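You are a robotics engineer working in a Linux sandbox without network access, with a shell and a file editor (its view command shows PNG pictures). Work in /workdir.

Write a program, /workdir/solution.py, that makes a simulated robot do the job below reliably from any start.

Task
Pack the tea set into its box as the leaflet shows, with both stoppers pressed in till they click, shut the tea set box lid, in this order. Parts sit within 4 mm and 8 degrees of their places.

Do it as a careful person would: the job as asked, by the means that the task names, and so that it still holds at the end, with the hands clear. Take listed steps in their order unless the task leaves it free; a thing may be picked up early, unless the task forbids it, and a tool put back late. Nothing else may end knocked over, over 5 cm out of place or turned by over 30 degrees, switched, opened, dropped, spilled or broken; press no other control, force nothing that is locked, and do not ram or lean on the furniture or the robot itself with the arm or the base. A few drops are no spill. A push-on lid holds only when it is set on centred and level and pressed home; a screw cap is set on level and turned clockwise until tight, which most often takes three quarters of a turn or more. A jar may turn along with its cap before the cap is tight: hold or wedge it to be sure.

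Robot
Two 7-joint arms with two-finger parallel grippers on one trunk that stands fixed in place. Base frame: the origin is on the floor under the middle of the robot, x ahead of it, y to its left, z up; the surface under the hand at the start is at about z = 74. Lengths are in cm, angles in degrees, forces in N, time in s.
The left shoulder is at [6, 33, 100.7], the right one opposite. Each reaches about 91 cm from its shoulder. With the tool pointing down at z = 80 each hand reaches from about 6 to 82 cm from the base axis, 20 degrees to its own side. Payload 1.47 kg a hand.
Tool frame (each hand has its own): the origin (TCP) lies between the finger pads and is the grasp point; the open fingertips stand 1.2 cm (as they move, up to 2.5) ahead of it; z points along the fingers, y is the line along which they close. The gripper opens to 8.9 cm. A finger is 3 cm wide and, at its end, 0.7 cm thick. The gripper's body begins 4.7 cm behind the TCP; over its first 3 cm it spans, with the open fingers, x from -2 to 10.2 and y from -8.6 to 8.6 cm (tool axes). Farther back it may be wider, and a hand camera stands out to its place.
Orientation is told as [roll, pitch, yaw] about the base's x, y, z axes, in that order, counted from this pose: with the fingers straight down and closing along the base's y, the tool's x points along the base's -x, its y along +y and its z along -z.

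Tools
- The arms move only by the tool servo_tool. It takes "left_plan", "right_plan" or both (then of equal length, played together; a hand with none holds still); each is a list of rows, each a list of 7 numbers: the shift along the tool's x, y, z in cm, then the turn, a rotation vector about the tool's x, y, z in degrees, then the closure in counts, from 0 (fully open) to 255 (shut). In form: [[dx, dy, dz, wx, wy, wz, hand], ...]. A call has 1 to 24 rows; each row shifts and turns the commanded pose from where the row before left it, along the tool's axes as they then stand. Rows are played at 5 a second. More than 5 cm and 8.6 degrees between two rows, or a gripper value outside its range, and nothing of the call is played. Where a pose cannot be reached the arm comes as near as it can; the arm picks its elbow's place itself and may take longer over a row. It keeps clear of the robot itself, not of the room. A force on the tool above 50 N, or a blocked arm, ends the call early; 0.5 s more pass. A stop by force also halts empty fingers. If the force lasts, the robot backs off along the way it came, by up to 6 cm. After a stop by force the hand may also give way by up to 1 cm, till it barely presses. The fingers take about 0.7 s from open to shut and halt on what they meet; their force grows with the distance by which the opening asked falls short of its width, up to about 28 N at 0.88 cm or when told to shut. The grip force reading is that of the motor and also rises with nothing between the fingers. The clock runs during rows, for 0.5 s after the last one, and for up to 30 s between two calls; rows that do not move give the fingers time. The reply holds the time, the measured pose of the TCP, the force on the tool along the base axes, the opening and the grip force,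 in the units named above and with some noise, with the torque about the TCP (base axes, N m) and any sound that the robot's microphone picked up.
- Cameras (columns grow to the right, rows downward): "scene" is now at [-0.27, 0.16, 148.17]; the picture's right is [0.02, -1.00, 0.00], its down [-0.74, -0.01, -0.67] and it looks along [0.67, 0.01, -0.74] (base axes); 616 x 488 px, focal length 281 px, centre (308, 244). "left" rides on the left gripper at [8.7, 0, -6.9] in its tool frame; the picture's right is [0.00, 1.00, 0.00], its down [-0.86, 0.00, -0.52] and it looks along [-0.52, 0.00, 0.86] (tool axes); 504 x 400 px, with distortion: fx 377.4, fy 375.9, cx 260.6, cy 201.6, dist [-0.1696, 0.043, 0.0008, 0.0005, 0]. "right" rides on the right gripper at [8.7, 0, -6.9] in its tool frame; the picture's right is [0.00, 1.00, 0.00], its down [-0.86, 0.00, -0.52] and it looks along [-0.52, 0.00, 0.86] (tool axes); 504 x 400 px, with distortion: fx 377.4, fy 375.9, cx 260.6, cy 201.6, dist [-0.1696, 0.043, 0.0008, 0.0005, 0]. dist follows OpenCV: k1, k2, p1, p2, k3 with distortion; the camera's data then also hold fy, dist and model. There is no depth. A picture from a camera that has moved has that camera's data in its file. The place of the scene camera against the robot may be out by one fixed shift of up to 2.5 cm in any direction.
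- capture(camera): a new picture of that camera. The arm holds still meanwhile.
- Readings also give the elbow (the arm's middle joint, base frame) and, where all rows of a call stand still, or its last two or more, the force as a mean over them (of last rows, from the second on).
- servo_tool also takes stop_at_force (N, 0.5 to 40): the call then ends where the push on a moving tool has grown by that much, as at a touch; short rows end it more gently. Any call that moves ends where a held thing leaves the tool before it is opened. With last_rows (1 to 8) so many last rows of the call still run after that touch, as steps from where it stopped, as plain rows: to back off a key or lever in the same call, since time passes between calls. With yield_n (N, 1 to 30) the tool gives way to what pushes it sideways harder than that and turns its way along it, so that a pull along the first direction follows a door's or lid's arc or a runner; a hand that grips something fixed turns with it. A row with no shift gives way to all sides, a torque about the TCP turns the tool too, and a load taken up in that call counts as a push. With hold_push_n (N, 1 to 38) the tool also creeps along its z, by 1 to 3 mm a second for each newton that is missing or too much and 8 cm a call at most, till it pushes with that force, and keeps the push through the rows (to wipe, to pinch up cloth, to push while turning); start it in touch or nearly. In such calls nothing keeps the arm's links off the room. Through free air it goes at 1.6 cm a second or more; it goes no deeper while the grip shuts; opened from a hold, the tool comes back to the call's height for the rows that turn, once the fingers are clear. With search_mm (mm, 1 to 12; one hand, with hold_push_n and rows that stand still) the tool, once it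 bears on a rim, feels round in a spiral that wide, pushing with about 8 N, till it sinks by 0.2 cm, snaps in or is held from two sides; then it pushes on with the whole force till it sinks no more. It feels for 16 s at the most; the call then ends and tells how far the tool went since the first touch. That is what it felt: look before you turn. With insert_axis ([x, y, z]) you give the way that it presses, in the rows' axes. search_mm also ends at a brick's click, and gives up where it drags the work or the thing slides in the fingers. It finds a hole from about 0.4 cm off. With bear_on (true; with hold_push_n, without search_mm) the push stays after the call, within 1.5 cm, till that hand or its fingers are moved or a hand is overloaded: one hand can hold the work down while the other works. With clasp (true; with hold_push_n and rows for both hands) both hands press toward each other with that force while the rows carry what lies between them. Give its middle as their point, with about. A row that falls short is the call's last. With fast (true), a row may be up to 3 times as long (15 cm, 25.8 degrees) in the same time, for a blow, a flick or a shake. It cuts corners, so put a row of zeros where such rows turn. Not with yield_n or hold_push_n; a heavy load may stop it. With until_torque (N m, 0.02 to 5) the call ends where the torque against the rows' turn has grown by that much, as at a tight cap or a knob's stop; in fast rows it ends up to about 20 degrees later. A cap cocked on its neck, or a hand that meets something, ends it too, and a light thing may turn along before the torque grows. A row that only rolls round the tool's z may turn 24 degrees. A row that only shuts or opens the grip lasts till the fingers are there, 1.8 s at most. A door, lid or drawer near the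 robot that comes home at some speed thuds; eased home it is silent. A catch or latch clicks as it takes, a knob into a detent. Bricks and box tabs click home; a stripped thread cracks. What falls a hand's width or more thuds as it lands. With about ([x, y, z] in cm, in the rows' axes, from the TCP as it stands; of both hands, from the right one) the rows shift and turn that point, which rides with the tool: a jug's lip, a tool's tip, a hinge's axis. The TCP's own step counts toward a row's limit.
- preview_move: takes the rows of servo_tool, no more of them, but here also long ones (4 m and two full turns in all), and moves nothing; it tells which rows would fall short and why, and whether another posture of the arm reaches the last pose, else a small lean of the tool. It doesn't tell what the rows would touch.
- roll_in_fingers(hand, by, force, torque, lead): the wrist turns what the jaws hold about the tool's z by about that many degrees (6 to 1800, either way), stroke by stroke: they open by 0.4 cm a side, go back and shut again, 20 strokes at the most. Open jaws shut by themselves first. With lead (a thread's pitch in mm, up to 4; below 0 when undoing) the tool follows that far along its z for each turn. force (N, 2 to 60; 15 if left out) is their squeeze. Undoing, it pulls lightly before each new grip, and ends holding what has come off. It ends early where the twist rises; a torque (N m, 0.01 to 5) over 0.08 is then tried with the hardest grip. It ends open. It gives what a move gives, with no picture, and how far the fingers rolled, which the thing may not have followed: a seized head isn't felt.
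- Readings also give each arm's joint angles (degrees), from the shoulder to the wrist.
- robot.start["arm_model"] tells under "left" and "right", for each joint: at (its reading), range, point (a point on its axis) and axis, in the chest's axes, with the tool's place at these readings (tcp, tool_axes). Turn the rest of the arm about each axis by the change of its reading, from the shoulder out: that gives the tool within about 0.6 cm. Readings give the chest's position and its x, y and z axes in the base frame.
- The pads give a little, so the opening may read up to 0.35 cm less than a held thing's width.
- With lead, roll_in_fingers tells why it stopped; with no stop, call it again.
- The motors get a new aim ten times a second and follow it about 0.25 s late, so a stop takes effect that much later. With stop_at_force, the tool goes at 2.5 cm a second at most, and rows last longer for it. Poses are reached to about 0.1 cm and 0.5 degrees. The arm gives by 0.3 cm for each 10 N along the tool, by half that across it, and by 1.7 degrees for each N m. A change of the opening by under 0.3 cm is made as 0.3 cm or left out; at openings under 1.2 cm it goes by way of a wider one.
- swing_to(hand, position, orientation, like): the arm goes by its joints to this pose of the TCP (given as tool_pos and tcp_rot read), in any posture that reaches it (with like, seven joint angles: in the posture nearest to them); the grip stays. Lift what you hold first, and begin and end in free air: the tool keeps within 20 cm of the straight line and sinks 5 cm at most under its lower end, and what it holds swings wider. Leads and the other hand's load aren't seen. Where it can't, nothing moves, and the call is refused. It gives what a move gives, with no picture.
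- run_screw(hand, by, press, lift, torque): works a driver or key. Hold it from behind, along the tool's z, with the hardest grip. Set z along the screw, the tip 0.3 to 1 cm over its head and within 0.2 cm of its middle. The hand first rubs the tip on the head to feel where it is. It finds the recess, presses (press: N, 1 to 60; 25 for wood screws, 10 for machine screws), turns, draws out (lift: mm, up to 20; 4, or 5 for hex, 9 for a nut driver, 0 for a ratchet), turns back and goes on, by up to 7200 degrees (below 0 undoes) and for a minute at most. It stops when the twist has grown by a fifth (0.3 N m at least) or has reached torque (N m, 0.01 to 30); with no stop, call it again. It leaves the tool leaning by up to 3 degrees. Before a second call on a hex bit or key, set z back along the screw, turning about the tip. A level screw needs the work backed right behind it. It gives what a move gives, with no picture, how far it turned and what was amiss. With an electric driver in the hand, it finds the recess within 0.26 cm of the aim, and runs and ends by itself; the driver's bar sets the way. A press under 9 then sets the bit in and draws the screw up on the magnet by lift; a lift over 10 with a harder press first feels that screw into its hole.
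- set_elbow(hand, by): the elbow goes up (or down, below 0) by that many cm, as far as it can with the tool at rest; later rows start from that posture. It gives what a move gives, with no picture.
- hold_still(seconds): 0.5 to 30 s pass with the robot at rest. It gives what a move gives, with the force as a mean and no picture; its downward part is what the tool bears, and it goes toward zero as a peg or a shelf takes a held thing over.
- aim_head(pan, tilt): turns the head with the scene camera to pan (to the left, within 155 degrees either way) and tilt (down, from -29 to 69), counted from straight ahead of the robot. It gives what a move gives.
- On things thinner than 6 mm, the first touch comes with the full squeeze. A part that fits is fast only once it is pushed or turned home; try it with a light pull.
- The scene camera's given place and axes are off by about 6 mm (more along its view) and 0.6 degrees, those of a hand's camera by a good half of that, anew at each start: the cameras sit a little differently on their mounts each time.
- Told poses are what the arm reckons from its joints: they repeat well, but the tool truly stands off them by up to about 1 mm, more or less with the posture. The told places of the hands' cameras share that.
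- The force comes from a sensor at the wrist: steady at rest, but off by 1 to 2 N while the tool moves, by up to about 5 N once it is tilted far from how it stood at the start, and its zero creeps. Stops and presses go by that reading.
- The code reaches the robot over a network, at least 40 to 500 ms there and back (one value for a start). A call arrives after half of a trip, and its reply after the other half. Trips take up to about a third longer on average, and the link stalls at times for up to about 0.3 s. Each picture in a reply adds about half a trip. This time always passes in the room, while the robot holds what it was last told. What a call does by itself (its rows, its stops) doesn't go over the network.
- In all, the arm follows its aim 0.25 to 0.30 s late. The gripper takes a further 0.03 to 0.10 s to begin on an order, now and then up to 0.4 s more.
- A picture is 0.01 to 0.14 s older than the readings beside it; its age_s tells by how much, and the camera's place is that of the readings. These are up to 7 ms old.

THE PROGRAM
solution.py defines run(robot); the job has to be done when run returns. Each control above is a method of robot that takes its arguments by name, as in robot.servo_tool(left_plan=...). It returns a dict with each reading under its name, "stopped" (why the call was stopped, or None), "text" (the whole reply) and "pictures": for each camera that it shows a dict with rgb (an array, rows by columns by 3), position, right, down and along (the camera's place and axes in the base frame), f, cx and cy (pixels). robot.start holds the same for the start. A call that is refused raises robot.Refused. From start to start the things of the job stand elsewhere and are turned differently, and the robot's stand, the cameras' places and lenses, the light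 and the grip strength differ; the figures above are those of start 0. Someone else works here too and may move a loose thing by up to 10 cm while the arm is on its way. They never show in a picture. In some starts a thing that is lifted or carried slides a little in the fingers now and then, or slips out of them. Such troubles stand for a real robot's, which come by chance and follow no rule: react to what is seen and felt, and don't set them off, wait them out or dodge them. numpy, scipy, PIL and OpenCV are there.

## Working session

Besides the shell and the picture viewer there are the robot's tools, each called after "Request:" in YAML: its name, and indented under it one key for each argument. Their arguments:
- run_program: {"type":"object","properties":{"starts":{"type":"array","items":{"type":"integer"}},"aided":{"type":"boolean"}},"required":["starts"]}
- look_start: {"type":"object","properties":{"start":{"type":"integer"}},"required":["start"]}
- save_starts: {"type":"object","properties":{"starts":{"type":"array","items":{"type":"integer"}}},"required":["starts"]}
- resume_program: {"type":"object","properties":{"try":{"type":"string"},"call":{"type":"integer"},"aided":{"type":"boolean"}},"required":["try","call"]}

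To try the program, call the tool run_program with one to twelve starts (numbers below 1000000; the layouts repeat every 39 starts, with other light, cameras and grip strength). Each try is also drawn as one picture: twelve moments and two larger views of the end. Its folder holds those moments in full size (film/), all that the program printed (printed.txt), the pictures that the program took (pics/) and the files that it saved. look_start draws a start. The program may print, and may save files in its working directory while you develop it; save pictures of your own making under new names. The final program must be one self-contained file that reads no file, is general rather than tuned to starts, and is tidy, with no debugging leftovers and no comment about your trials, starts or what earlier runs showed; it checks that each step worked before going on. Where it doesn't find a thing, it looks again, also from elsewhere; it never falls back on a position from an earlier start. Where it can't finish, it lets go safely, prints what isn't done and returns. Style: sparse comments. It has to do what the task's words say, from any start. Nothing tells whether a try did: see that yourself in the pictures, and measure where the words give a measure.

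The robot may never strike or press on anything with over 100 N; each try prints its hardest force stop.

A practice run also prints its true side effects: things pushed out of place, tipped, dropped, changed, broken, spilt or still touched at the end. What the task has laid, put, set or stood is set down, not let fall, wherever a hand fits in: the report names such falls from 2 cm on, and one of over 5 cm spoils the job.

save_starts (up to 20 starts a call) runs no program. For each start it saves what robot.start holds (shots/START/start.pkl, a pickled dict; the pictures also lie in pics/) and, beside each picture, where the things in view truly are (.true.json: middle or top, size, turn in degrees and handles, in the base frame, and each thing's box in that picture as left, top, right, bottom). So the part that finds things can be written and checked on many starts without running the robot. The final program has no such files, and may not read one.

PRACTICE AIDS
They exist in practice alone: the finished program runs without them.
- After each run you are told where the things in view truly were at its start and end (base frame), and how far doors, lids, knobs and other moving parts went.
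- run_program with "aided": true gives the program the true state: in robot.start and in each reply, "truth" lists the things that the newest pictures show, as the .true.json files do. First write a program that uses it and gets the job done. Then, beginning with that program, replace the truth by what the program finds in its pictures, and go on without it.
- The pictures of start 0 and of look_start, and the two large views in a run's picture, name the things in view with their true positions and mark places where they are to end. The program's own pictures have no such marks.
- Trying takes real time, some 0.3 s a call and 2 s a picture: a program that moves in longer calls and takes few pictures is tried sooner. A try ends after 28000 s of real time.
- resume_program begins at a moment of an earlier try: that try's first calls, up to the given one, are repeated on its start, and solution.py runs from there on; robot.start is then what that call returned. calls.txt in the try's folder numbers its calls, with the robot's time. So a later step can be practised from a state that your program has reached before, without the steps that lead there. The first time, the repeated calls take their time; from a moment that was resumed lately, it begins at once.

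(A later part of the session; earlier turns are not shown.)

```bash
cd /workdir/dev; ls *.py | tr '\n' ' '; echo; sed -n 226,300p ../src/a_models.py; cat inject.py | head -60
```

```text
armv.py b1.py b2.py b3.py b4.py b5.py b6.py b7.py b8.py ba.py ba2.py body_173.py body_lid.py body_pet.py body_ref.py c1.py c10.py c11.py c12.py c13.py c14.py c15.py c16.py c17.py c18.py c19.py c2.py c20.py c21.py c22.py c23.py c24.py c25.py c25b.py c26.py c27.py c28.py c29.py c3.py c30.py c31.py c32.py c33.py c34.py c35.py c36.py c37.py c38.py c39.py c4.py c40.py c41.py c42.py c43.py c44.py c45.py c46.py c47.py c48.py c49.py c5.py c50.py c51.py c52.py c53.py c54.py c55.py c56.py c57.py c6.py c7.py c8.py c9.py cam.py close.py col.py crop.py cturn.py d1.py d2.py d3.py d4.py d5.py d6.py d7.py d8.py data.py e1.py e2.py ed.py ed1.py exp_common.py fa.py fb.py feat.py feat2.py feat3.py fin.py flip.py gr.py gr2.py grid.py inject.py k0.py kin.py la.py lay.py lay2.py lay3.py lib0.py lint.py load.py lv.py mk.py mkclose.py mkexp.py mkset.py mock.py mont.py mont2.py ortho.py pics.py pit2.py pl.py pl2.py pot2.py potset.py prof.py prof2.py pset.py pt.py pt2.py q1.py q10.py q11.py q2.py q3.py q4.py q5.py q6.py q7.py q8.py q9.py replay.py resume.py sc.py sc2.py show.py side.py side2.py sl.py sl2.py sstat.py st1.py stubs.py sumrun.py t.py t1.py t2.py t3.py t4.py t69.py tany.py tany2.py tbox.py tclose.py tclose2.py tdet.py tgrip.py thead.py tlid.py tlid3.py tlid4.py tlid5.py tlid6.py tlip.py tlip2.py tload.py tno.py tplan.py tpolar.py trace.py treach.py ts2.py tscene.py tscoop.py tsit.py tt.py tt2.py tt3.py tturn.py tworld.py ty1.py ty2.py ty3.py u1.py u2.py u3.py u4.py u5.py u6.py u7.py u8.py u9.py v1.py w1.py w2.py w3.py w4.py w5.py w6.py w7.py x1.py yawset.py yawtest.py 
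def caddy(colour):
    return Kind(f'{colour} caddy', colour, [(2.0, 0), (2.67, 0.67), (2.77, 1.0), (2.77, 3.3), (2.73, 3.56),
                                            (2.0, 4.5), (2.0, 5.0)], 5.45, 2.7, 3.1,
                (1.3, 5.0, 'hollow' if colour == 'black' else 'shade'), [(1.66, 5.0)])


def stopper(colour):
    return Kind(f'{colour} stopper', colour, [(1.3, 0), (1.55, 0.8), (2.05, 0.82), (2.05, 1.97), (1.98, 2.05),
                                              (1.0, 2.2)], 4.05, 1.05, 1.7,
                (1.0, 2.2, 'gloss' if colour == 'black' else 'glare'))


SIDEWAYS = {a + b: 1.2 * (abs(b) > 30) for a in (0, 180) for b in (-45, -30, 0, 30, 45)}
POT = Kind('pot', 'celadon', [(1.9, 0), (2.95, 0.57), (3.53, 1.59), (3.65, 2.5), (3.45, 3.33), (3.06, 4.0),
                              (2.14, 4.76)], 7.2, 1.5, 2.55, (1.3, 4.54, 'shade'), [(1.7, 4.54)],
           outline(circle(0.21, 4.55, 10, (4.04, 0))), 360, SIDEWAYS, [(-4.75, 1.0, 1.2, 4.6), (3.4, 1.0, 2.0, 4.8)],
           tubes=pot_tubes())
PITCHER = Kind('pitcher', 'celadon', [(2.04, 0), (2.86, 0.97), (2.91, 1.25), (2.91, 2.53), (2.5, 4.2), (2.61, 5.1),
                                      (2.5, 5.25)], 5.2, 4.2, 4.9, (1.5, 5.07, 'shade'), [(2.25, 5.07)],
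               pitcher_marks(), 360, SIDEWAYS)
STRAINER = Kind('strainer', 'celadon', [(1.62, 0), (1.98, 0.95), (2.91, 1.14), (2.97, 2.3), (2.8, 2.43)],
                5.9, 1.2, 2.0, (0.9, 0.94, 'mesh'), [(1.67, 0.94)])
POT_LID = Kind('pot lid', 'celadon', [(1.45, 0), (1.6, 0.65), (2.01, 0.78), (2.02, 0.9), (1.7, 1.2), (0.4, 1.5),
                                      (0.56, 2.15), (0.38, 2.6), (0.1, 2.74)], 1.15, 1.6, 2.15,
               (1.4, 1.3, 'celadon'), (), outline(circle(0.16, 1.33, 8, (1.02, 0))), 360)
CUP = Kind('cup', 'celadon', [(1.3, 0), (2.05, 0.67), (2.26, 1.15), (2.38, 2.4), (2.55, 2.8), (2.45, 2.94)],
           5.05, 1.95, 2.7, (1.0, 1.5, 'celadon'))
PET = Kind('tea pet', 'orange', [(1.36, 0), (1.84, 0.35), (2.0, 0.6), (2.03, 1.3), (1.95, 1.95), (1.83, 2.19),
                                 (1.1, 2.44)], 4.0, 1.32, 1.6, (0.55, 2.75, 'leaf'), (), pet_marks(), 90)
REST = Kind('lid rest', 'clay', [(1.57, 0), (1.66, 0.3), (1.68, 0.6), (1.4, 1.6), (1.58, 2.48), (1.52, 2.58)],
            3.1, 1.4, 2.3, (0.7, 2.6, 'clay'))
SCOOP = Kind('scoop', 'bamboo', [(1.5, 0), (1.5, 1.5)], 3.0, 0.65, 1.25, (0.8, 0.5, 'bamboo'),
             period=180, askew={0: 0, 180: 0}, lobes=[(x, 1.7, 0, 1.5) for x in (-4.4, -2.2, 2.2, 4.4)],
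             cloud=np.array([(x, 1.5 * cos(a), 1.5 - 1.5 * sin(a)) for x in (-5.5, 5.5) for a in range(0, 181, 15)]))
SCOOP_EDGES = scoop_edges()
WHITE_CADDY, BLACK_CADDY = caddy('white'), caddy('black')
STOPPERS = WHITE_STOPPER, BLACK_STOPPER = stopper('white'), stopper('black')
# Leans at which a part that has fallen may come to rest, besides upright and upside down.
SIDE_RESTS = {WHITE_CADDY: [90], BLACK_CADDY: [90], PITCHER: [96], REST: [92], PET: [98], POT_LID: [134],
              WHITE_STOPPER: [47, 90], BLACK_STOPPER: [47, 90]}
FAINT = {BLACK_CADDY: 1.35, BLACK_STOPPER: 1.12, POT: 1.15}    # makes up for edges that hardly show

# The box: origin on the table under its middle, y toward the hinge.
HALF_X, HALF_Y, RIM, FOAM = 18.2, 11.2, 3.7, 3.38
LID_DEPTH, LID_WALL, LID_OPEN = 4.5, 0.45, 108
LEAFLET = np.array([(-21, -9.65, 0), (21, -9.65, 0), (21, 5.7, 26.5), (-21, 5.7, 26.5)])     # its printed face


@dataclass(eq=False)
class Seat:
    kind: Kind
    at: tuple                   # of the part's foot, in the box or on its host
    radius: float = 0           # of the pocket
    host: Kind = None


SEATS = [Seat(WHITE_CADDY, (13.7, 6, 0.8), 2.865), Seat(BLACK_CADDY, (-13.7, 6, 0.8), 2.865),
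         Seat(PITCHER, (6.1, 6, 0.8), 3.03), Seat(POT, (-3, 6, 0.8), 3.785),
         Seat(WHITE_STOPPER, (0, 0, 4.2), host=WHITE_CADDY), Seat(BLACK_STOPPER, (0, 0, 4.2), host=BLACK_CADDY),
         Seat(STRAINER, (0, 0, 4.2), host=PITCHER), Seat(POT_LID, (0, 0, 3.85), host=POT),
         Seat(REST, (12, -0.9, 2.2), 1.82), Seat(SCOOP, (0.5, -1.3, 2.8)), Seat(PET, (-12, -0.9, 2.2), 2.16),
         *[Seat(CUP, (5.85 * (i - 2.5), -7.1, 1.9), 2.48) for i in range(6)]]
KINDS = list(dict.fromkeys(seat.kind for seat in SEATS))


def host_seat(seat):
    return next(other for other in SEATS if other.kind is seat.host)


def box_edges():
    pockets = np.concatenate([outline(circle(s.radius, FOAM, 40, s.at)) for s in SEATS if s.radius])
    slot = (np.abs(pockets[:, 0, 0] + 3) < 4) & (np.abs(pockets[:, 0, 1] - 6) < 1.5)
    return np.r_[pockets[~slot], outline(rectangle(-5.14, 6.14, -2.94, 0.34, FOAM), 0.4),
                 outline([(-6.9, 7.05, FOAM), (-9.1, 7.05, FOAM), (-9.1, 4.95, FOAM), (-6.9, 4.95, FOAM)], 0.4, False)]


_LIMIT.update(pics=260, prints=13)
_carry = _Packer.carry
_INJ = dict(rng=None, left=3)
def _carry2(self, way):
    _carry(self, way)
    w, arm = self.world, way.arm
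    rng = _INJ['rng'] = _INJ['rng'] or np.random.default_rng(int(1e3 * abs(w.box[0, 3] * w.box[1, 3])))
    if _INJ['left'] and w.in_box(way.put[:3]) and rng.random() < {CUP: 0.03, REST: 0, SCOOP: 0.2}.get(arm.load.kind, 0.3):
        _INJ['left'] -= 1
        if rng.random() < 0.65:
            for _ in range(30):
                s = shifted(arm.state, np.r_[rng.uniform(-9, 9, 2), rng.uniform(0, 2)])
                if self.planner.room(arm, s[None], arm.opening + 2, arm.load)[0] > 0.5 and w.in_box((tool_frame(s) @ arm.load.pose)[:3, 3]):
                    self.go(arm, s); break
        o = arm.opening; _print('INJECT', arm.load.kind.name, self.robot.n, apply(inverse(w.box), (arm.pose @ arm.load.pose)[:3, 3]).round(1))
        arm.grip(min(o + SQUEEZE + 1.0, OPEN)); arm.play(np.zeros((2, 6))); arm.grip(o)
        raise Mishap('injected slip')
_Packer.carry = _carry2
```

```bash
cd /workdir/dev; grep -n "def any_way_up" -B32 -A32 ../src/c_vision.py
```

```text
303-        for row, column in sorted(peaks.tolist(), key=lambda p: -depth[p[0], p[1]]):
304-            point, turn = view.point_at([column, row], floor + 1.8)[0], 0.0
305-            if colour == 'bamboo':
306-                patch = view.point_at(np.argwhere(labels == labels[row, column])[::5, ::-1], floor + 1)
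307-                if len(patch) < 5 or norm(np.ptp(patch, axis=0)) > 18:
308-                    continue
309-                point, turn = patch.mean(0), bearing(np.linalg.eigh(np.cov(patch[:, :2].T))[1][:, 1])
310-            if view.shows(point[None])[0] and all(norm(point - other) > 2.0 for other in taken):
311-                taken.append(point)
312-                for kind in (kind for kind in KINDS if kind.patch[0] == colour):
313-                    x, y, _ = view.point_at(view.project(point), floor + kind.patch[1])[0]
314-                    found.append((kind, frame((x, y, floor), turn)))
315-    return found
316-
317-
318-def placings(views, kind, turns, cells):
319-    """For each turn, the pose with its middle at that cell where its outline best rings the kind's colour."""
320-    middle, scores = cells.mean(0), np.zeros((len(turns), len(cells)))
321-    poses = [frame(middle) @ turn @ frame(-UP * kind.height / 2) for turn in turns]
322-    for view in views:
323-        scale = float(view.scale(middle))
324-        (_, mask, _), = patches(view, [kind.colour], scale)
325-        mask = cv2.GaussianBlur(mask.astype(np.float32), (0, 0), 0.15 * scale)
326-        for score, pose in zip(scores, poses):
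327-            pixels, normals = on_screen(view, silhouette(view, kind, pose, 28), pose)
328-            shape = (pixels - view.project(middle)) / scale
329-            pixels = view.project(cells)[:, None] + shape * view.scale(cells)[:, None, None]
330-            inside, outside = (view.sample(pixels + side * scale * normals, mask, 0) for side in (-0.35, 0.35))
331-            score += (inside - outside + np.minimum(contrast(view, pixels, normals, 0.35 * scale), 0.5)).mean(1)
332-    return [frame(cells[score.argmax()] - middle) @ pose for score, pose in zip(scores, poses)]
333-
334-
335:def any_way_up(views, kind, starts, spread, spans):
336-    """The poses to which a fallen part settles from these starts, and how well each fits the views."""
337-    def facing(view, pose):
338-        toward = view.position - apply(pose, UP * kind.height)
339-        return max(toward @ pose[:3, 2] / norm(toward), 0)
340-
341-    def edges_at(view, pose):
342-        return np.r_[silhouette(view, kind, pose), kind.inner[::2] if facing(view, pose) > 0.6 else NO_EDGES]
343-
344-    def sign(view, pose):
345-        edges, scale = silhouette(view, kind, pose), float(view.scale(pose[:3, 3]))
346-        pixels, normals = on_screen(view, edges[view.shows(apply(pose, edges[:, 0]))], pose)
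347-        if len(pixels) < 12:
348-            return 0.0
349-        table = np.percentile(np.nan_to_num(view.sample(pixels + 1.2 * scale * normals)[:, 2], nan=4.0), 65)
350-        top = view.sample(view.project(apply(pose, circle(*kind.heart[:2], 16))))
351-        heart = coloured(top, kind.heart[2], table).mean()
352-        inside = coloured(view.sample(pixels - 0.4 * scale * normals), kind.colour, table).mean()
353-        sharp = crispness(view, pixels, normals, max(1.5, 0.08 * scale)).mean()
354-        return sharp * inside**0.2 * (1 + facing(view, pose) * (heart - 0.5) / 2)
355-
356-    for start in starts:
357-        axes = frame(apply(start, UP * kind.height / 2))
358-        pose, agree = fit(views, edges_at, start, spread, spans, axes=axes)
359-        yield pose, agree * np.mean([sign(view, pose) for view in views]) * (1.15 - lean_of(pose) / 500)
360-
361-
362-def leanings(kind, leans):
363-    """Turns that lay the part over by each of these angles, in all directions."""
364-    return [frame(turn=turn) @ frame(turn=(0, lean, 0))
365-            for lean in leans for turn in range(0, 360, 360 if kind.round and lean in (0, 180) else 30)]
366-
367-
```

```bash
cd /workdir/dev; ./py v1.py 073_start261 2 80 82 83 84 104 105 106 2>&1 | tail -3
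```

```text
(no output)
```

View /workdir/dev/v.png

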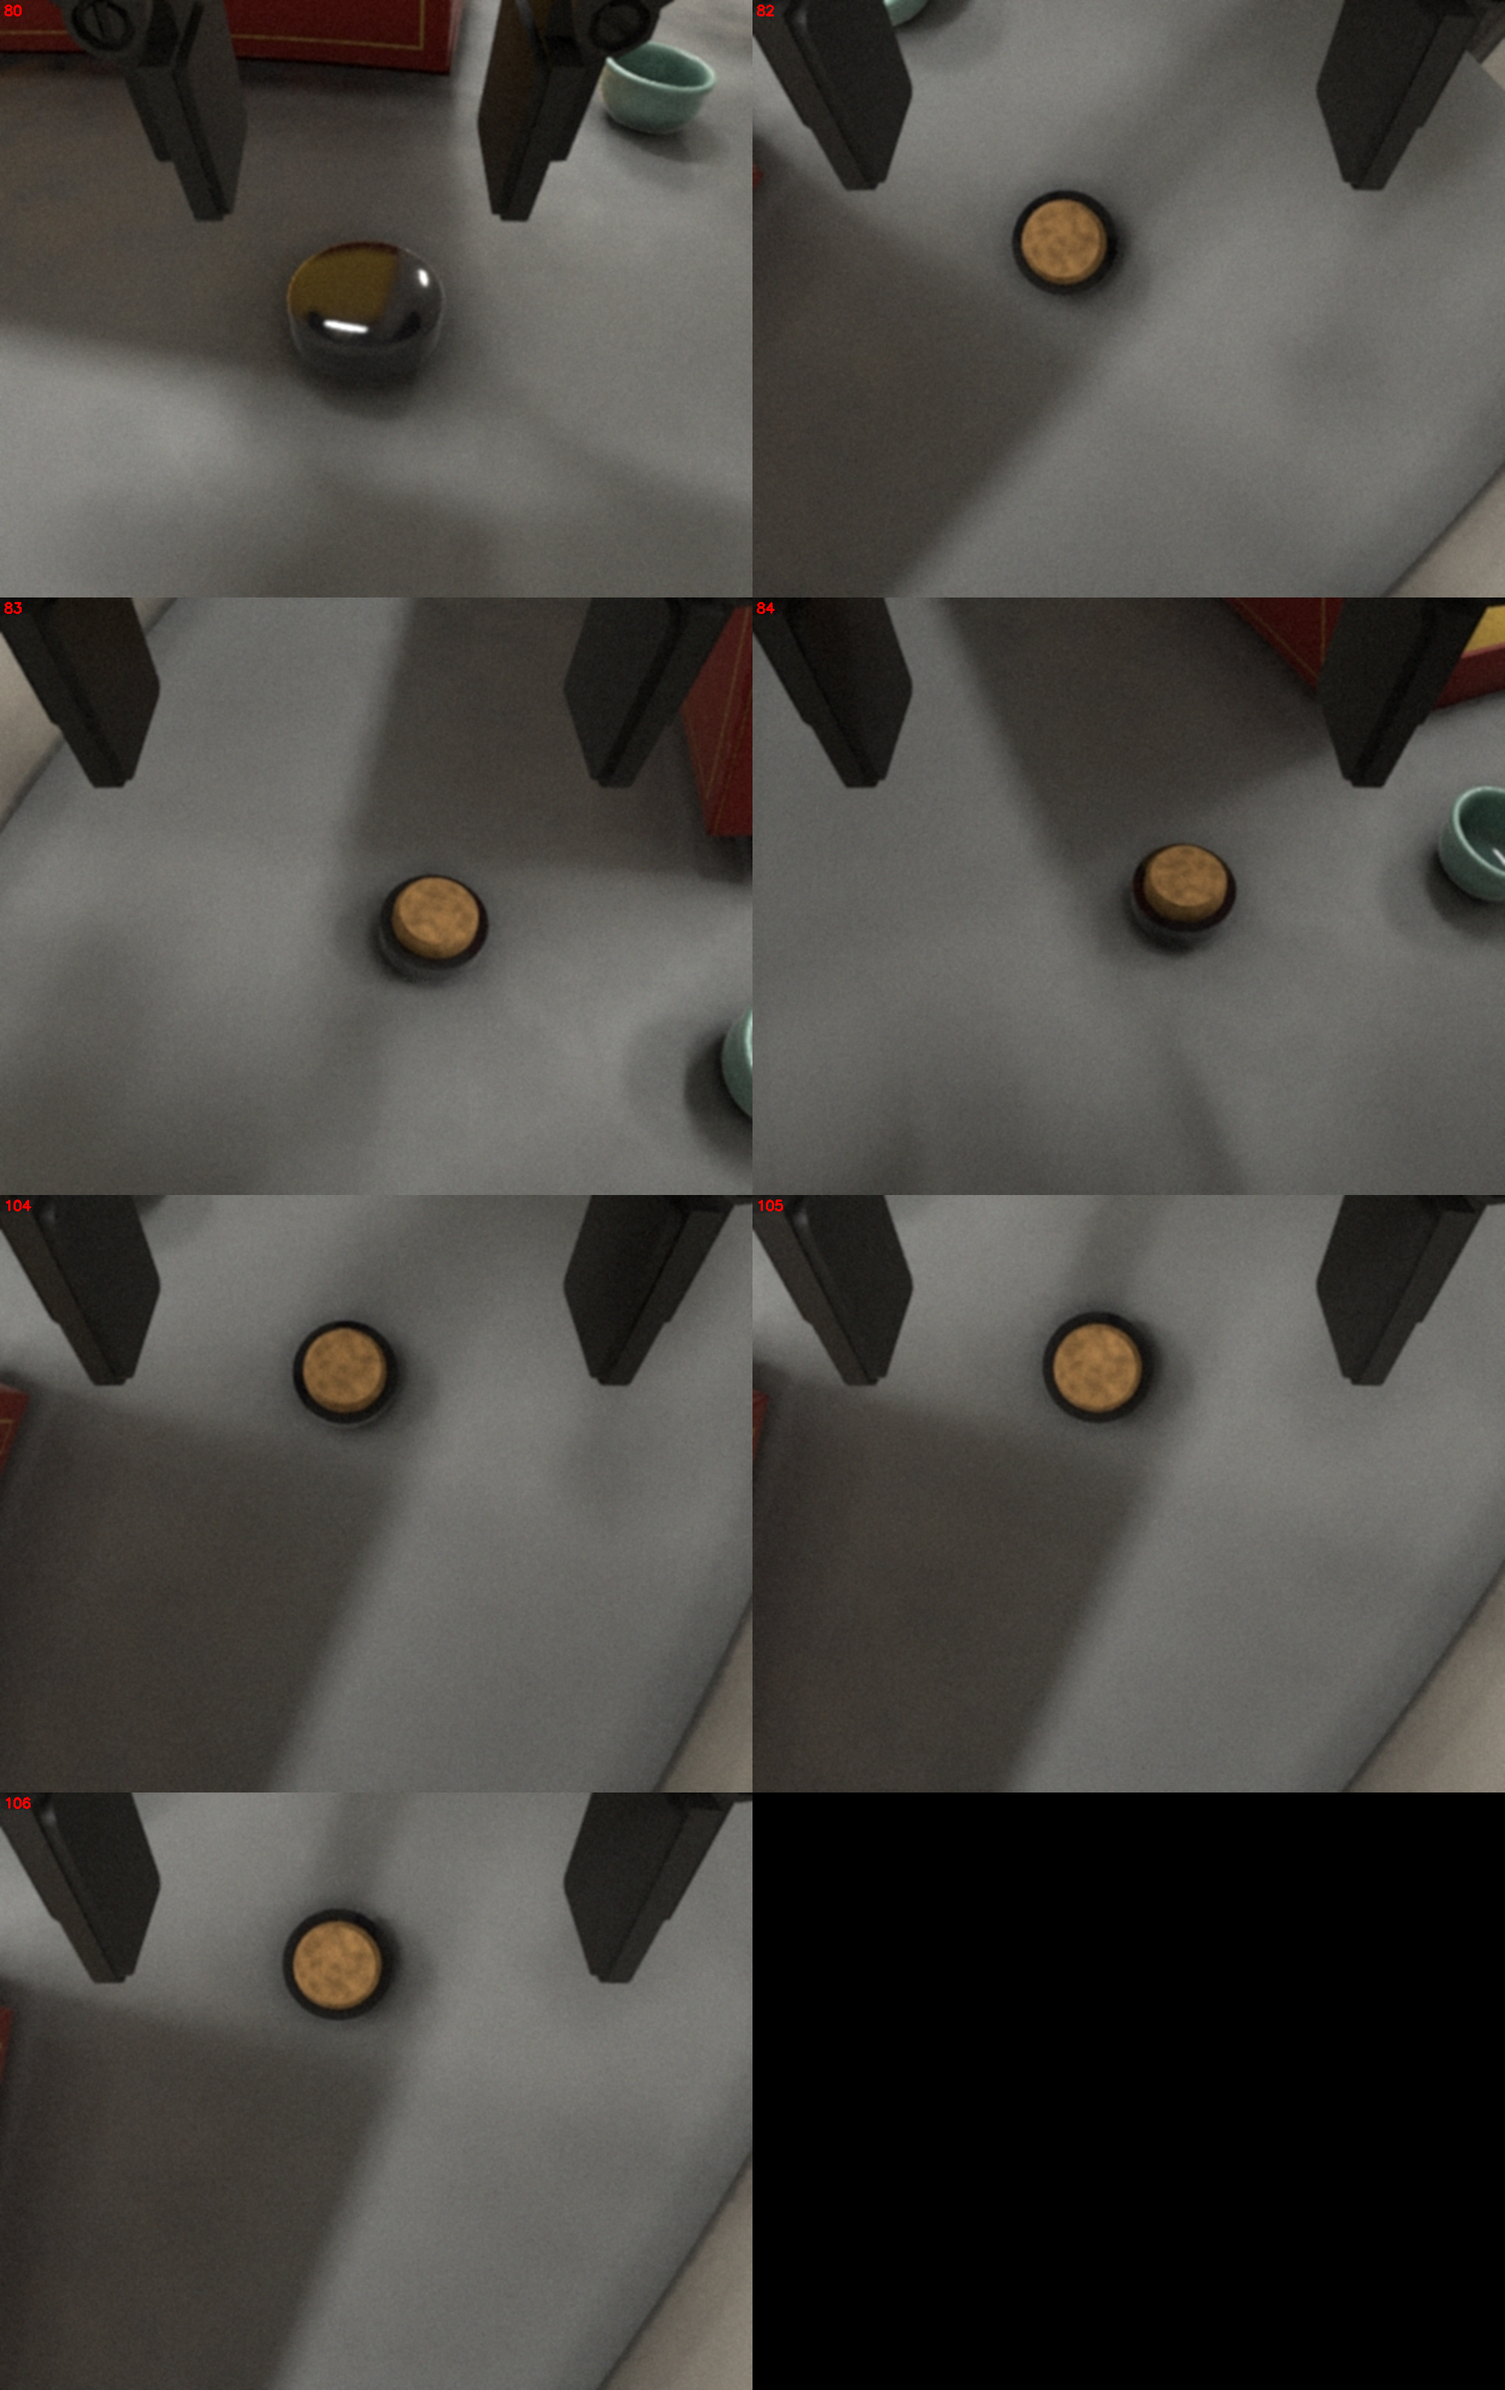

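```bash
cd /workdir/dev; grep -n "^COLOURS" -A22 ../src/a_models.py; grep -n "^def coloured" -A14 ../src/*.py; grep -n "^def patches" -A16 ../src/c_vision.py;  grep -n "^def blobs" -A12 ../src/c_vision.py; cat pics.py | head -40; cat fa.py | head -40
```

```text
147:COLOURS = {
148-    'celadon': [((0, 56), (0.1, 0.4), ANY)],
149-    'orange': [((124, 152), (0.42, 1.4), ANY)],
150-    'clay': [((143, 167), (0.14, 0.45), (-1.3, -0.1))],
151-    'bamboo': [((110, 128), (0.33, 0.78), ANY)],
152-    'white': [((70, 140), (0.035, 0.17), (-0.25, 9)), GLARE],
153-    'black': [(ANY, (0, 0.13), (-9, -0.25)), MIRRORED_BOX],
154-    'gloss': [(ANY, (0, 0.3), (-1.25, -0.3)), MIRRORED_BOX],
155-    'glare': [GLARE],
156-    'mesh': [(ANY, (0, 0.11), (-0.5, 9))],
157-    'leaf': [((50, 115), (0.15, 0.7), ANY), GLARE],
158-    'shade': [(ANY, ANY, (-9, -0.2))],
159-    'hollow': [(ANY, (0, 0.15), (-9, -0.85))],
160-}
161-NO_EDGES = np.zeros((0, 2, 3))
162-
163-
164-@dataclass(eq=False)
165-class Kind:
166-    name: str
167-    colour: str
168-    profile: list               # (radius, height) from the foot up
169-    width: float                # between the pads
../src/c_vision.py:247:def coloured(tone, colour, table):
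../src/c_vision.py-248-    """Which samples have this colour, given the brightness of the table around them."""
../src/c_vision.py-249-    measures = bearing(tone) % 360, norm(tone[..., :2]), tone[..., 2] - table
../src/c_vision.py-250-    return np.any([np.all([(low <= value) & (value < high) for value, (low, high) in zip(measures, ranges)], 0)
../src/c_vision.py-251-                   for ranges in COLOURS[colour]], 0)
../src/c_vision.py-252-
../src/c_vision.py-253-
../src/c_vision.py-254-def likeness(view, kind, pose):
../src/c_vision.py-255-    """How much the picture looks like this kind at this pose, and the share of its outline in view."""
../src/c_vision.py-256-    edges = silhouette(view, kind, pose)
../src/c_vision.py-257-    pixels, normals = on_screen(view, edges, pose)
../src/c_vision.py-258-    shown = view.shows(apply(pose, edges[:, 0]))
../src/c_vision.py-259-    if shown.sum() < 12:
../src/c_vision.py-260-        return 0.0, 0.0
../src/c_vision.py-261-    pixels, normals, scale = pixels[shown], normals[shown], float(view.scale(pose[:3, 3]))
280:def patches(view, colours, scale):
281-    """For each colour: its patches in the picture, and how deep in one each pixel lies."""
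282-    tone = cv2.GaussianBlur(view.tone, (0, 0), 1.2)
283-    shrink = max(1.0, scale / 2)
284-    small = cv2.resize(np.clip(40 * tone[..., 2], 0, 255).astype(np.uint8), None, fx=1 / shrink, fy=1 / shrink)
285-    table = cv2.resize(cv2.medianBlur(small, 29), tuple(view.size.tolist())) / 40
286-    for colour in colours:
287-        mask = coloured(tone, colour, table) & (view.covered == 0)
288-        mask = cv2.morphologyEx(mask.astype(np.uint8), cv2.MORPH_OPEN, np.ones((3, 3)))
289-        mask = cv2.morphologyEx(mask, cv2.MORPH_CLOSE, np.ones((int(0.4 * scale) | 1,) * 2))
290-        holes, count = ndimage.label(mask == 0)
291-        mask[(np.bincount(holes.ravel(), minlength=count + 1) < 22 * scale**2)[holes]] = 1
292-        depth = cv2.distanceTransform(np.pad(mask, 1), cv2.DIST_L2, 5)[1:-1, 1:-1]
293-        yield colour, mask, cv2.GaussianBlur(depth, (0, 0), 1.5)
294-
295-
296-def blobs(view, floor=TABLE):
296:def blobs(view, floor=TABLE):
297-    """(kind, pose) for each patch of colour that could be a part standing at this height."""
298-    scale, found = float(view.scale(view.point_at(view.centre, floor)[0])), []
299-    for colour, mask, depth in patches(view, dict.fromkeys(kind.patch[0] for kind in KINDS), scale):
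300-        peaks = np.argwhere((depth == ndimage.maximum_filter(depth, int(2 * scale))) & (depth > 0.5 * scale)
301-                            & (depth < 6 * scale))
302-        labels, taken = ndimage.label(mask)[0], []
303-        for row, column in sorted(peaks.tolist(), key=lambda p: -depth[p[0], p[1]]):
304-            point, turn = view.point_at([column, row], floor + 1.8)[0], 0.0
305-            if colour == 'bamboo':
306-                patch = view.point_at(np.argwhere(labels == labels[row, column])[::5, ::-1], floor + 1)
307-                if len(patch) < 5 or norm(np.ptp(patch, axis=0)) > 18:
308-                    continue
from load import *
import pickle,glob
def pics(run):
    P=pickle.load(open(glob.glob(f"/workdir/runs/{run}"+("" if "start" in run else "*")+f"/pics.pkl")[0],'rb'))
    for p in P: p['pic']['rgb']=cv2.imdecode(p['pic']['rgb'],1)
    return P
def mkview(p,eye=None):
    v=View(p['pic'],p['balance'] if p['balance'] is not None else (0,0))
    if p['side']!='scene':
        v.mount(p['eye'] if eye is None else eye); b=finger_balls(p['opening']); v.cover_balls(apply(p['tool'],b[:,:3]),b[:,3]+0.4)
    return v
class Canvas:
    def __init__(s,p,k=2): s.k=k; s.im=cv2.resize(p['pic']['rgb'][...,::-1],None,fx=k,fy=k,interpolation=cv2.INTER_CUBIC)
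    def dots(s,px,c,r=1):
        for x in np.reshape(px,(-1,2)):
            if np.isfinite(x).all() and abs(x).max()<3000: cv2.circle(s.im,tuple((((x+0.5)*s.k-0.5)*16).round().astype(int).tolist()),int(r*16),c,-1,cv2.LINE_AA,4)
    def out(s,t=''):
        im=np.ascontiguousarray(s.im[::-1,::-1]); cv2.putText(im,str(t),(5,20),0,0.6,(0,0,255),2); return im
def sheet(ims,cols,f='/workdir/dev/v.png'):
    ims=list(ims)
    while len(ims)%cols: ims.append(np.zeros_like(ims[0]))
    cv2.imwrite(f,np.vstack([np.hstack(ims[i:i+cols]) for i in range(0,len(ims),cols)]))
# refit all logged examinations of fallen parts: fa.py RUNS..  (v.png shows the first view of each)
from pics import *
import re,sys,time
K={k.name:k for k in KINDS}
def cases(pat):
  for f in sorted(glob.glob('/workdir/runs/%s*/trace.txt'%pat)):
    L=open(f).read().splitlines();last=None;P=None
    for l in L:
        if m:=re.match(r'\d+ PIC (\d+)',l): last=int(m[1])
        if m:=re.search(r'any_way_up ([a-z ]+) (True|False) match (\S+) lean (\S+)',l):
            P=P or pics(f.split('/')[-2]);n=int(re.search(r'views (\d)',l)[1]) if 'views' in l else 3
            ps=P[last-n+1:last+1];w=World();w.box=ps[-1]['box'];w.angle=ps[-1]['angle'];w.front,w.left,w.leaflet=10,90,frame((200,0,74),-90)
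            w.parts=[Part(K[k],T,seat=s is not None and SEATS[s] or None) for k,T,s in ps[-1]['parts']]
            views=[mkview(p) for p in ps]
            for v in views: v.solids=w.solids()
            if q:=re.search(r'from \[([^]]*)\]',l): point=np.array(q[1].split(),float)
            else:
                M=[np.eye(3)-np.outer(v.told[:3,2],v.told[:3,2]) for v in views];point=np.linalg.solve(sum(M),sum(a@v.told[:3,3] for a,v in zip(M,views)));point[2]=74 if m[2]=='True' else 74+FOAM
            yield f.split('/')[-2],last,K[m[1]],m[2]=='True',float(m[3]),float(m[4]),ps,w,views,point
if __name__=='__main__':
  ims=[]
  for pat in sys.argv[2:]:
    for run,last,kind,level,old,lean,ps,w,views,point in cases(pat):
        if sys.argv[1]=='box' and level or sys.argv[1]=='table' and not level: continue
        w.on_table=lambda p:level;t0=time.time();T,m=w.fit_fallen(views,kind,point);c=apply(T,UP*kind.height/2)
        tr=[t for p in ps for t in p['truth'] if t['name'].endswith(kind.name.split()[-1]) and norm(np.array(t['centre'])-point)<7]
        t=min(tr,key=lambda t:norm(np.array(t['centre'])-c),default=None)
        print(len(ims),run,last,kind.name,'old %.2f/%d new %.2f/%d'%(old,lean,m,lean_of(T)),'z %.1f'%c[2],t and 'true lean %d off %s'%(t['tilt'],(c-t['centre']).round(1)),'%.1fs'%(time.time()-t0))
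        row=[]
        for p,v in zip(ps,views):
            cv=Canvas(p,1);cv.dots(v.project(apply(T,np.r_[silhouette(v,kind,T),kind.inner][:,0])),(0,0,255),1);x,y=np.clip(v.project(point+2*UP),100,[404,300]).astype(int)
            cv.im=cv.im[y-100:y+100,x-100:x+100];row.append(cv.out(len(ims) if not row else ''))
        ims.append(np.hstack((row*3)[:3]))
  sheet(ims,3)
```

```bash
cd /workdir/dev; cat > x2.py <<'E'
from pics import *
P=pics('073_start261');T=frame((68.96,32.92,76.2),(180,0,0))
for i in (81,82,83,84,104,105,106,107):
    v=mkview(P[i]);px=v.project(apply(T,circle(0.8,0,16)));t=v.sample(px);tb=np.nanpercentile(v.sample(v.project(apply(T,circle(4,2.2,16))))[:,2],65)
    print(i,np.median(bearing(t)%360).round(),np.median(norm(t[:,:2])).round(2),(np.median(t[:,2])-tb).round(2),coloured(t,'bamboo',tb).mean(),[(k.name,p[:3,3].round(1)) for k,p in blobs(v) if norm(p[:2,3]-T[:2,3])<6])
E
./py x2.py; grep -h "any_way_up" ../runs/0[4-7]*/trace.txt | awk '{print $4,$5,$6,$7,$8,$9,$10,$11}' | sort | awk '{k=$1" "$2; print}' | head -100 | column -c 200
```

```text
81 123.0 0.51 -0.09 1.0 [('black stopper', array([71.3, 32.9, 74. ])), ('scoop', array([68.2, 33.1, 74. ]))]
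82 123.0 0.51 -0.05 1.0 [('white caddy', array([63.4, 34.2, 74. ])), ('black stopper', array([69.1, 33.1, 74. ])), ('scoop', array([68.4, 33. , 74. ]))]
83 123.0 0.51 -0.04 1.0 [('black stopper', array([69.8, 35.2, 74. ])), ('scoop', array([68.6, 32.4, 74. ]))]
84 123.0 0.51 -0.09 1.0 [('white caddy', array([63.7, 30.7, 74. ])), ('black stopper', array([71.1, 33.9, 74. ])), ('scoop', array([68.2, 32.4, 74. ]))]
104 123.0 0.52 -0.07 1.0 [('white caddy', array([63.9, 34.1, 74. ])), ('white stopper', array([63.5, 34.4, 74. ])), ('white caddy', array([74.5, 34.4, 74. ])), ('white stopper', array([74.7, 34.7, 74. ])), ('black stopper', array([69.3, 32.7, 74. ])), ('scoop', array([68.8, 33.1, 74. ]))]
105 123.0 0.51 -0.04 1.0 [('white caddy', array([63.5, 34.9, 74. ])), ('black stopper', array([69.2, 33. , 74. ])), ('scoop', array([68.9, 32.9, 74. ]))]
106 123.0 0.51 -0.04 1.0 [('white caddy', array([63.7, 35.3, 74. ])), ('black stopper', array([69.2, 33.1, 74. ])), ('black stopper', array([71.5, 28.9, 74. ])), ('scoop', array([68.9, 32.9, 74. ]))]
107 nan nan nan 0.0 []bash: column: command not found
```

```bash
cd /workdir/dev; cat > x2.py <<'E'
from fa import *
for run,last,kind,level,old,lean,ps,w,views,point in cases('073_start261'):
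    across,starts=np.arange(-3,3.1,0.5),[]
    for turns in (leanings(kind, [lean]) for lean in (0, 180, *SIDE_RESTS.get(kind, []))):
        height = -apply(turns[0], kind.body - UP * kind.height / 2)[:, 2].min()
        starts += placings(views, kind, turns, point + grid(across, across, [height]))
    fits = list(any_way_up(views, kind, starts, (1, 1, 0, 0, 0, 15), (0.8, 0.5, 0.3, 0.15)))
    for s,(T,m) in zip(starts,fits):
        if m>0.25 or lean_of(T)>170: print(last,round(lean_of(T)),s[:3,3].round(1),T[:3,3].round(1),round(m,2))
E
./py x2.py; time ./py fa.py all 0[4-7] | tail -60
```

```text
84 180 [68.8 33.4 76.2] [68.7 33.1 76.2] 0.29
84 47 [68.5 33.4 75. ] [68.1 33.7 75. ] 0.3
84 47 [68.1 33.  75. ] [67.9 33.5 75. ] 0.26
84 47 [68.4 32.7 75. ] [68.4 32.7 75. ] 0.28
84 47 [68.8 32.6 75. ] [69.3 32.7 75. ] 0.33
84 47 [69.2 32.7 75. ] [69.4 32.8 75. ] 0.31
84 47 [69.5 33.  75. ] [69.6 33.3 75. ] 0.3
84 47 [69.6 33.4 75. ] [69.6 33.4 75. ] 0.3
84 47 [69.5 33.8 75. ] [69.5 33.4 75. ] 0.28
84 47 [69.2 34.1 75. ] [69.2 33.8 75. ] 0.28
84 47 [69.1 33.8 75. ] [68.9 34.  75. ] 0.27
84 90 [69.3 32.8 76. ] [69.1 32.4 76. ] 0.34
84 90 [69.4 32.9 76. ] [69.3 32.6 76. ] 0.25
84 90 [69.4 34.4 76. ] [69.4 34.4 76. ] 0.27
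106 0 [69.  32.1 74. ] [69.  32.8 74. ] 0.37
106 180 [69.  32.1 76.2] [68.9 32.9 76.2] 0.66
106 47 [67.7 32.1 75. ] [67.8 32.5 75. ] 0.28
106 47 [68.3 31.7 75. ] [68.3 31.9 75. ] 0.33
106 47 [68.6 31.4 75. ] [68.5 31.9 75. ] 0.27
106 47 [69.5 31.3 75. ] [68.9 31.8 75. ] 0.34
106 47 [70.2 31.7 75. ] [69.9 32.3 75. ] 0.32
106 47 [69.8 32.1 75. ] [69.8 32.2 75. ] 0.26
106 47 [69.7 32.5 75. ] [69.7 32.9 75. ] 0.34
106 47 [69.9 32.8 75. ] [69.7 33.2 75. ] 0.31
106 47 [69.5 32.9 75. ] [69.5 33.5 75. ] 0.49
106 47 [69.1 32.8 75. ] [68.4 33.  75. ] 0.3
106 47 [68.8 32.5 75. ] [68.2 32.7 75. ] 0.32
78 055_start184 84 cup old 1.24/1 new 1.24/0 z 77.3 true lean 0 off [-0.  -0.  -0.1] 1.8s
79 055_start185 28 pitcher old 0.97/2 new 0.97/1 z 77.6 true lean 0 off [-0.   0.   0.2] 1.9s
80 055_start186 32 white stopper old 0.01/47 new 0.09/90 z 76.0 None 0.7s
81 055_start186 35 white stopper old 1.39/0 new 1.39/0 z 75.1 None 0.7s
82 055_start186 40 white stopper old 0.01/90 new 0.02/90 z 76.0 None 0.8s
83 055_start186 43 white stopper old 0.00/0 new 0.03/90 z 76.0 None 0.7s
84 055_start186 46 white stopper old 0.00/0 new 0.00/0 z 75.1 None 0.7s
85 055_start187 49 strainer old 1.24/12 new 1.25/12 z 78.5 true lean 12 off [0.2 0.2 0.2] 1.9s
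86 055_start187 53 strainer old 1.26/0 new 1.25/0 z 75.2 true lean 0 off [ 0.  -0.1  0. ] 0.1s
87 056_start173 5 white caddy old 0.86/34 new 0.88/33 z 78.1 true lean 34 off [ 0.1 -0.  -0.1] 1.9s
88 056_start173 9 white caddy old 1.08/0 new 1.09/0 z 76.5 true lean 0 off [-0.  0.  0.] 0.5s
89 057_start188 65 white stopper old 1.30/2 new 1.29/1 z 78.5 None 2.0s
90 057_start188 70 white stopper old 0.00/8 new 0.00/7 z 77.6 None 1.9s
91 057_start188 73 white stopper old 1.34/1 new 1.34/1 z 78.5 None 2.0s
92 057_start188 78 white stopper old 0.00/16 new 0.00/15 z 77.2 None 1.9s
93 057_start188 81 white stopper old 0.01/90 new 0.00/0 z 75.1 None 0.7s
94 057_start188 84 white stopper old 0.00/0 new 0.01/90 z 76.0 None 0.8s
95 057_start189 31 white caddy old 0.95/1 new 0.95/0 z 79.9 true lean 0 off [ 0.  -0.1  0. ] 2.0s
96 057_start189 45 pitcher old 0.97/2 new 0.97/2 z 77.5 true lean 0 off [0.1 0.  0.1] 2.1s
97 057_start189 50 pitcher old 1.05/1 new 1.02/1 z 80.1 true lean 0 off [ 0.  -0.1  0.1] 2.1s
98 057_start190 24 white caddy old 0.88/0 new 0.87/0 z 79.9 true lean 0 off [ 0. -0. -0.] 2.0s
99 057_start190 51 black stopper old 0.45/149 new 0.47/149 z 77.3 true lean 89 off [-0.1 -0.1 -0.9] 1.8s
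100 057_start191 36 pot old 0.81/0 new 0.79/0 z 79.8 true lean 0 off [ 0.3 -0.7 -0. ] 2.2s
101 057_start191 53 strainer old 1.10/5 new 1.11/4 z 78.8 true lean 7 off [-0.  -0.   0.1] 2.0s
102 057_start192 24 black caddy old 0.83/2 new 0.82/2 z 76.9 true lean 0 off [ 0.2  0.3 -0.4] 2.1s
103 057_start192 30 black caddy old 0.85/2 new 0.86/1 z 76.9 true lean 0 off [ 0.2  0.2 -0.4] 1.9s
104 057_start192 48 black stopper old 0.03/90 new 0.22/47 z 75.7 None 0.7s
105 057_start192 51 black stopper old 0.03/47 new 0.20/90 z 76.0 None 0.7s
106 057_start193 28 pitcher old 0.89/0 new 0.85/0 z 80.0 true lean 0 off [-0.  0.  0.] 1.8s
107 057_start193 39 pot old 0.86/0 new 0.88/0 z 79.8 true lean 0 off [ 0.  -0.8 -0. ] 2.1s
108 058_start194 24 black caddy old 0.19/90 new 0.54/90 z 76.8 true lean 90 off [0.1 0.1 0.1] 0.4s
109 058_start194 27 black caddy old 0.06/90 new 0.10/90 z 76.8 None 0.4s
110 058_start194 30 black caddy old 0.05/90 new 0.12/90 z 76.8 None 0.4s
111 058_start194 33 black caddy old 0.03/90 new 0.16/90 z 76.8 None 0.4s
112 058_start194 84 black caddy old 0.01/90 new 0.11/90 z 76.8 None 0.4s
113 058_start194 87 black caddy old 0.04/90 new 0.07/90 z 76.8 None 0.4s
114 058_start194 90 black caddy old 0.02/90 new 0.10/90 z 76.8 None 0.4s
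115 058_start194 93 black caddy old 0.03/90 new 0.16/90 z 76.8 None 0.4s
116 058_start194 146 black caddy old 0.02/90 new 0.07/90 z 76.8 None 0.4s
117 058_start194 149 black caddy old 0.10/125 new 0.12/89 z 82.4 None 1.9s
118 058_start198 26 black caddy old 0.94/0 new 0.95/0 z 76.5 true lean 0 off [0.1 0.2 0. ] 0.4s
119 058_start200 42 strainer old 1.21/0 new 1.16/0 z 75.2 true lean 0 off [-0.   0.1  0. ] 0.1s
120 060_start194 34 pot old 1.04/0 new 1.02/0 z 76.4 true lean 0 off [ 0.6 -0.3 -0. ] 0.1s
121 065_start202 47 black stopper old 0.19/47 new 0.18/47 z 75.7 None 0.8s
122 065_start202 50 black stopper old 0.24/47 new 0.24/47 z 75.7 None 0.7s
123 065_start203 37 pot old 1.02/0 new 1.04/0 z 76.4 true lean 0 off [ 0.1 -0.8 -0. ] 0.1s
124 065_start214 88 cup old 1.31/0 new 1.33/0 z 75.5 true lean 0 off [ 0.1 -0.1 -0. ] 0.1s
125 066_start212 21 black caddy old 1.06/0 new 1.06/0 z 76.5 true lean 0 off [-0.1 -0.   0. ] 0.4s
126 067_start238 28 pitcher old 1.10/0 new 1.12/0 z 76.6 true lean 0 off [-0.1  0.   0. ] 0.4s
127 067_start238 33 pitcher old 0.51/96 new 0.50/96 z 76.9 true lean 95 off [-0.1 -0.   0.1] 0.4s
128 067_start238 37 pitcher old 0.99/0 new 1.01/0 z 76.6 true lean 0 off [-0.1 -0.1  0. ] 0.4s
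129 067_start238 46 pot old 0.98/0 new 0.98/0 z 76.4 true lean 0 off [ 0.  -0.7 -0. ] 0.1s
130 067_start240 31 white caddy old 1.25/0 new 1.25/0 z 76.5 true lean 0 off [ 0.1 -0.1  0. ] 0.4s
131 067_start244 32 white caddy old 1.33/0 new 1.32/0 z 76.5 true lean 0 off [-0.1 -0.   0. ] 0.4s
132 068_start257 27 pitcher old 1.03/0 new 1.02/0 z 76.6 true lean 0 off [ 0.1 -0.   0. ] 0.4s
133 073_start261 84 black stopper old 0.34/90 new 0.34/90 z 76.0 None 0.8s
134 073_start261 106 black stopper old 0.66/180 new 0.66/180 z 75.1 None 0.8s
135 073_start266 44 pitcher old 0.41/96 new 0.42/96 z 76.9 true lean 95 off [-0.  -0.1  0.2] 0.4s
136 073_start270 42 strainer old 1.22/0 new 1.21/0 z 75.2 true lean 0 off [-0.  -0.1  0. ] 0.1s
137 073_start280 55 tea pet old 1.21/0 new 1.19/0 z 75.2 true lean 0 off [-0.1  0.  -0.2] 0.5s
real	2m21.228s
user	2m16.864s
sys	0m1.418s
```

```bash
cd /workdir/dev; cat ed.py; cat > c58.py <<'E'
from ed import *
sub(A,"""# Leans at which a part that has fallen""","""CORK = outline(circle(1.3, 0))      # the end of a stopper's cork, which has the colour of bamboo
# Leans at which a part that has fallen""")
sub(C,"""    def facing(view, pose):
        toward = view.position - apply(pose, UP * kind.height)
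        return max(toward @ pose[:3, 2] / norm(toward), 0)

    def edges_at(view, pose):
        return np.r_[silhouette(view, kind, pose), kind.inner[::2] if facing(view, pose) > 0.6 else NO_EDGES]
""","""    def facing(view, pose):
        toward = view.position - apply(pose, UP * kind.height)
        return toward @ pose[:3, 2] / norm(toward)

    def edges_at(view, pose):
        return np.r_[silhouette(view, kind, pose), kind.inner[::2] if facing(view, pose) > 0.6 else NO_EDGES,
                     CORK[::2] if facing(view, pose) < -0.6 and kind in STOPPERS else NO_EDGES]
""")
sub(C,"""        top = view.sample(view.project(apply(pose, circle(*kind.heart[:2], 16))))
        heart = coloured(top, kind.heart[2], table).mean()
""","""        weight, patch = (0.5, kind.heart) if facing(view, pose) > 0 else (-1.6 * (kind in STOPPERS), (0.9, 0, 'bamboo'))
        end = coloured(view.sample(view.project(apply(pose, circle(*patch[:2], 16)))), patch[2], table).mean()
""")
sub(C,"(1 + facing(view, pose) * (heart - 0.5) / 2)","(1 + weight * facing(view, pose) * (end - 0.5))")
sub(E,"""        points, inner = [], np.array([HALF_X - 1, HALF_Y - 1, FOAM])
""","""        points, inner = [], np.array([HALF_X - 1, HALF_Y - 1, FOAM])
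        colours = [kind.colour] + ['bamboo'] * (kind in STOPPERS)
""")
sub(E,"if other.colour == kind.colour):\n                inside","if other.colour in colours):\n                inside")
sub(E,"(part.kind.colour == kind.colour or not part.seat)","(part.kind.colour in colours or not part.seat)")
sub(F,"""        grips = pinch(apply(part.pose, UP * kind.belly), bearing(axis), part.width, options)
""","""        belly = np.maximum(apply(part.pose, UP * kind.belly), [-np.inf, -np.inf, TABLE + 1.1])
        grips = pinch(belly, bearing(axis), part.width, options)
""")
E
python3 c58.py; cd ..; sh dev/build.sh; cd dev; ./py x2.py | grep -v " 47 "; ./py x1.py | tail -62
```

```text
def sub(f,a,b,n=1):
    f='/workdir/'+f; s=open(f).read(); assert s.count(a)>=1,(f,a); open(f,'w').write(s.replace(a,b,n))
def cut(f,a,b,new):
    f='/workdir/'+f; s=open(f).read(); i=s.index(a); j=s.index(b,i+1) if b else len(s); open(f,'w').write(s[:i]+new+s[j:])
A,B,C,D,E,F,G,T='src/a_models.py src/b_arm.py src/c_vision.py src/d_scene.py src/e_world.py src/f_plan.py src/g_job.py dev/trace.py'.split()
84 180 [68.8 33.4 76.2] [68.6 33.1 76.2] 0.58
84 90 [69.3 32.8 76. ] [69.1 32.4 76. ] 0.34
84 90 [69.4 32.9 76. ] [69.3 32.6 76. ] 0.26
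84 90 [69.4 34.4 76. ] [69.4 34.4 76. ] 0.26
84 90 [68.8 34.5 76. ] [68.6 34.5 76. ] 0.26
106 0 [69.  32.1 74. ] [69.  32.8 74. ] 0.37
106 180 [69.  32.1 76.2] [68.9 32.7 76.2] 0.32
[43.84  7.69 74.1 ] -86.46293057670944 108
lid rest [ 42.1 -19.6  74. ] 0.0 [27.13 -3.42 -0.1 ]
cup [23.14  4.16 74.  ] 0.0 [  2.24 -20.88  -0.1 ]
pot lid [37.1 36.8 74. ] 0.0 [-29.48  -4.94  -0.1 ]
cup [ 23.06 -12.06  74.  ] 0.0 [ 18.42 -21.96  -0.1 ]
cup [ 28.26 -35.29  74.  ] 0.0 [ 41.94 -18.2   -0.1 ]
strainer [ 60.79 -24.29  74.  ] 0.0 [32.96 14.94 -0.1 ]
cup [42.36 47.59 74.  ] 0.0 [-39.92   0.98  -0.1 ]
cup [27.61 34.06 74.  ] 0.0 [-27.32 -14.58  -0.1 ]
scoop [ 50.25 -38.91  74.  ] 0.0 [46.9   3.52 -0.1 ]
tea pet [24.69 48.76 74.  ] 0.0 [-42.18 -16.58  -0.1 ]
cup [55.07 35.86 74.  ] 0.0 [-27.43  12.94  -0.1 ]
black stopper [68.94 32.92 76.2 ] 180.0 [-23.64  26.6    2.1 ]
14 [array([55., 45.]), array([47., 38.]), array([34., 44.]), array([ 53., -19.]), array([25., -4.]), array([ 47., -26.]), array([ 35., -21.]), array([ 26., -20.]), array([ 38., -30.]), array([63., 38.]), array([25., 41.]), array([ 41., -39.]), array([24., 28.]), array([24., 18.])]
Way(cost=np.float64(-0.1757107781795153), arm=<sol_all.Arm object at 0x7f82d596c590>, take=array([ 69.07,  33.91,  76.94, -97.74,  54.  ]), put=array([ 57.05,  45.  ,  77.03,   0.  , -36.  ]), short=0) 1.6354494094848633
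belly 1.97 2.05 4.1 5.3 2.3913953488372095 2.2239534883720933
```

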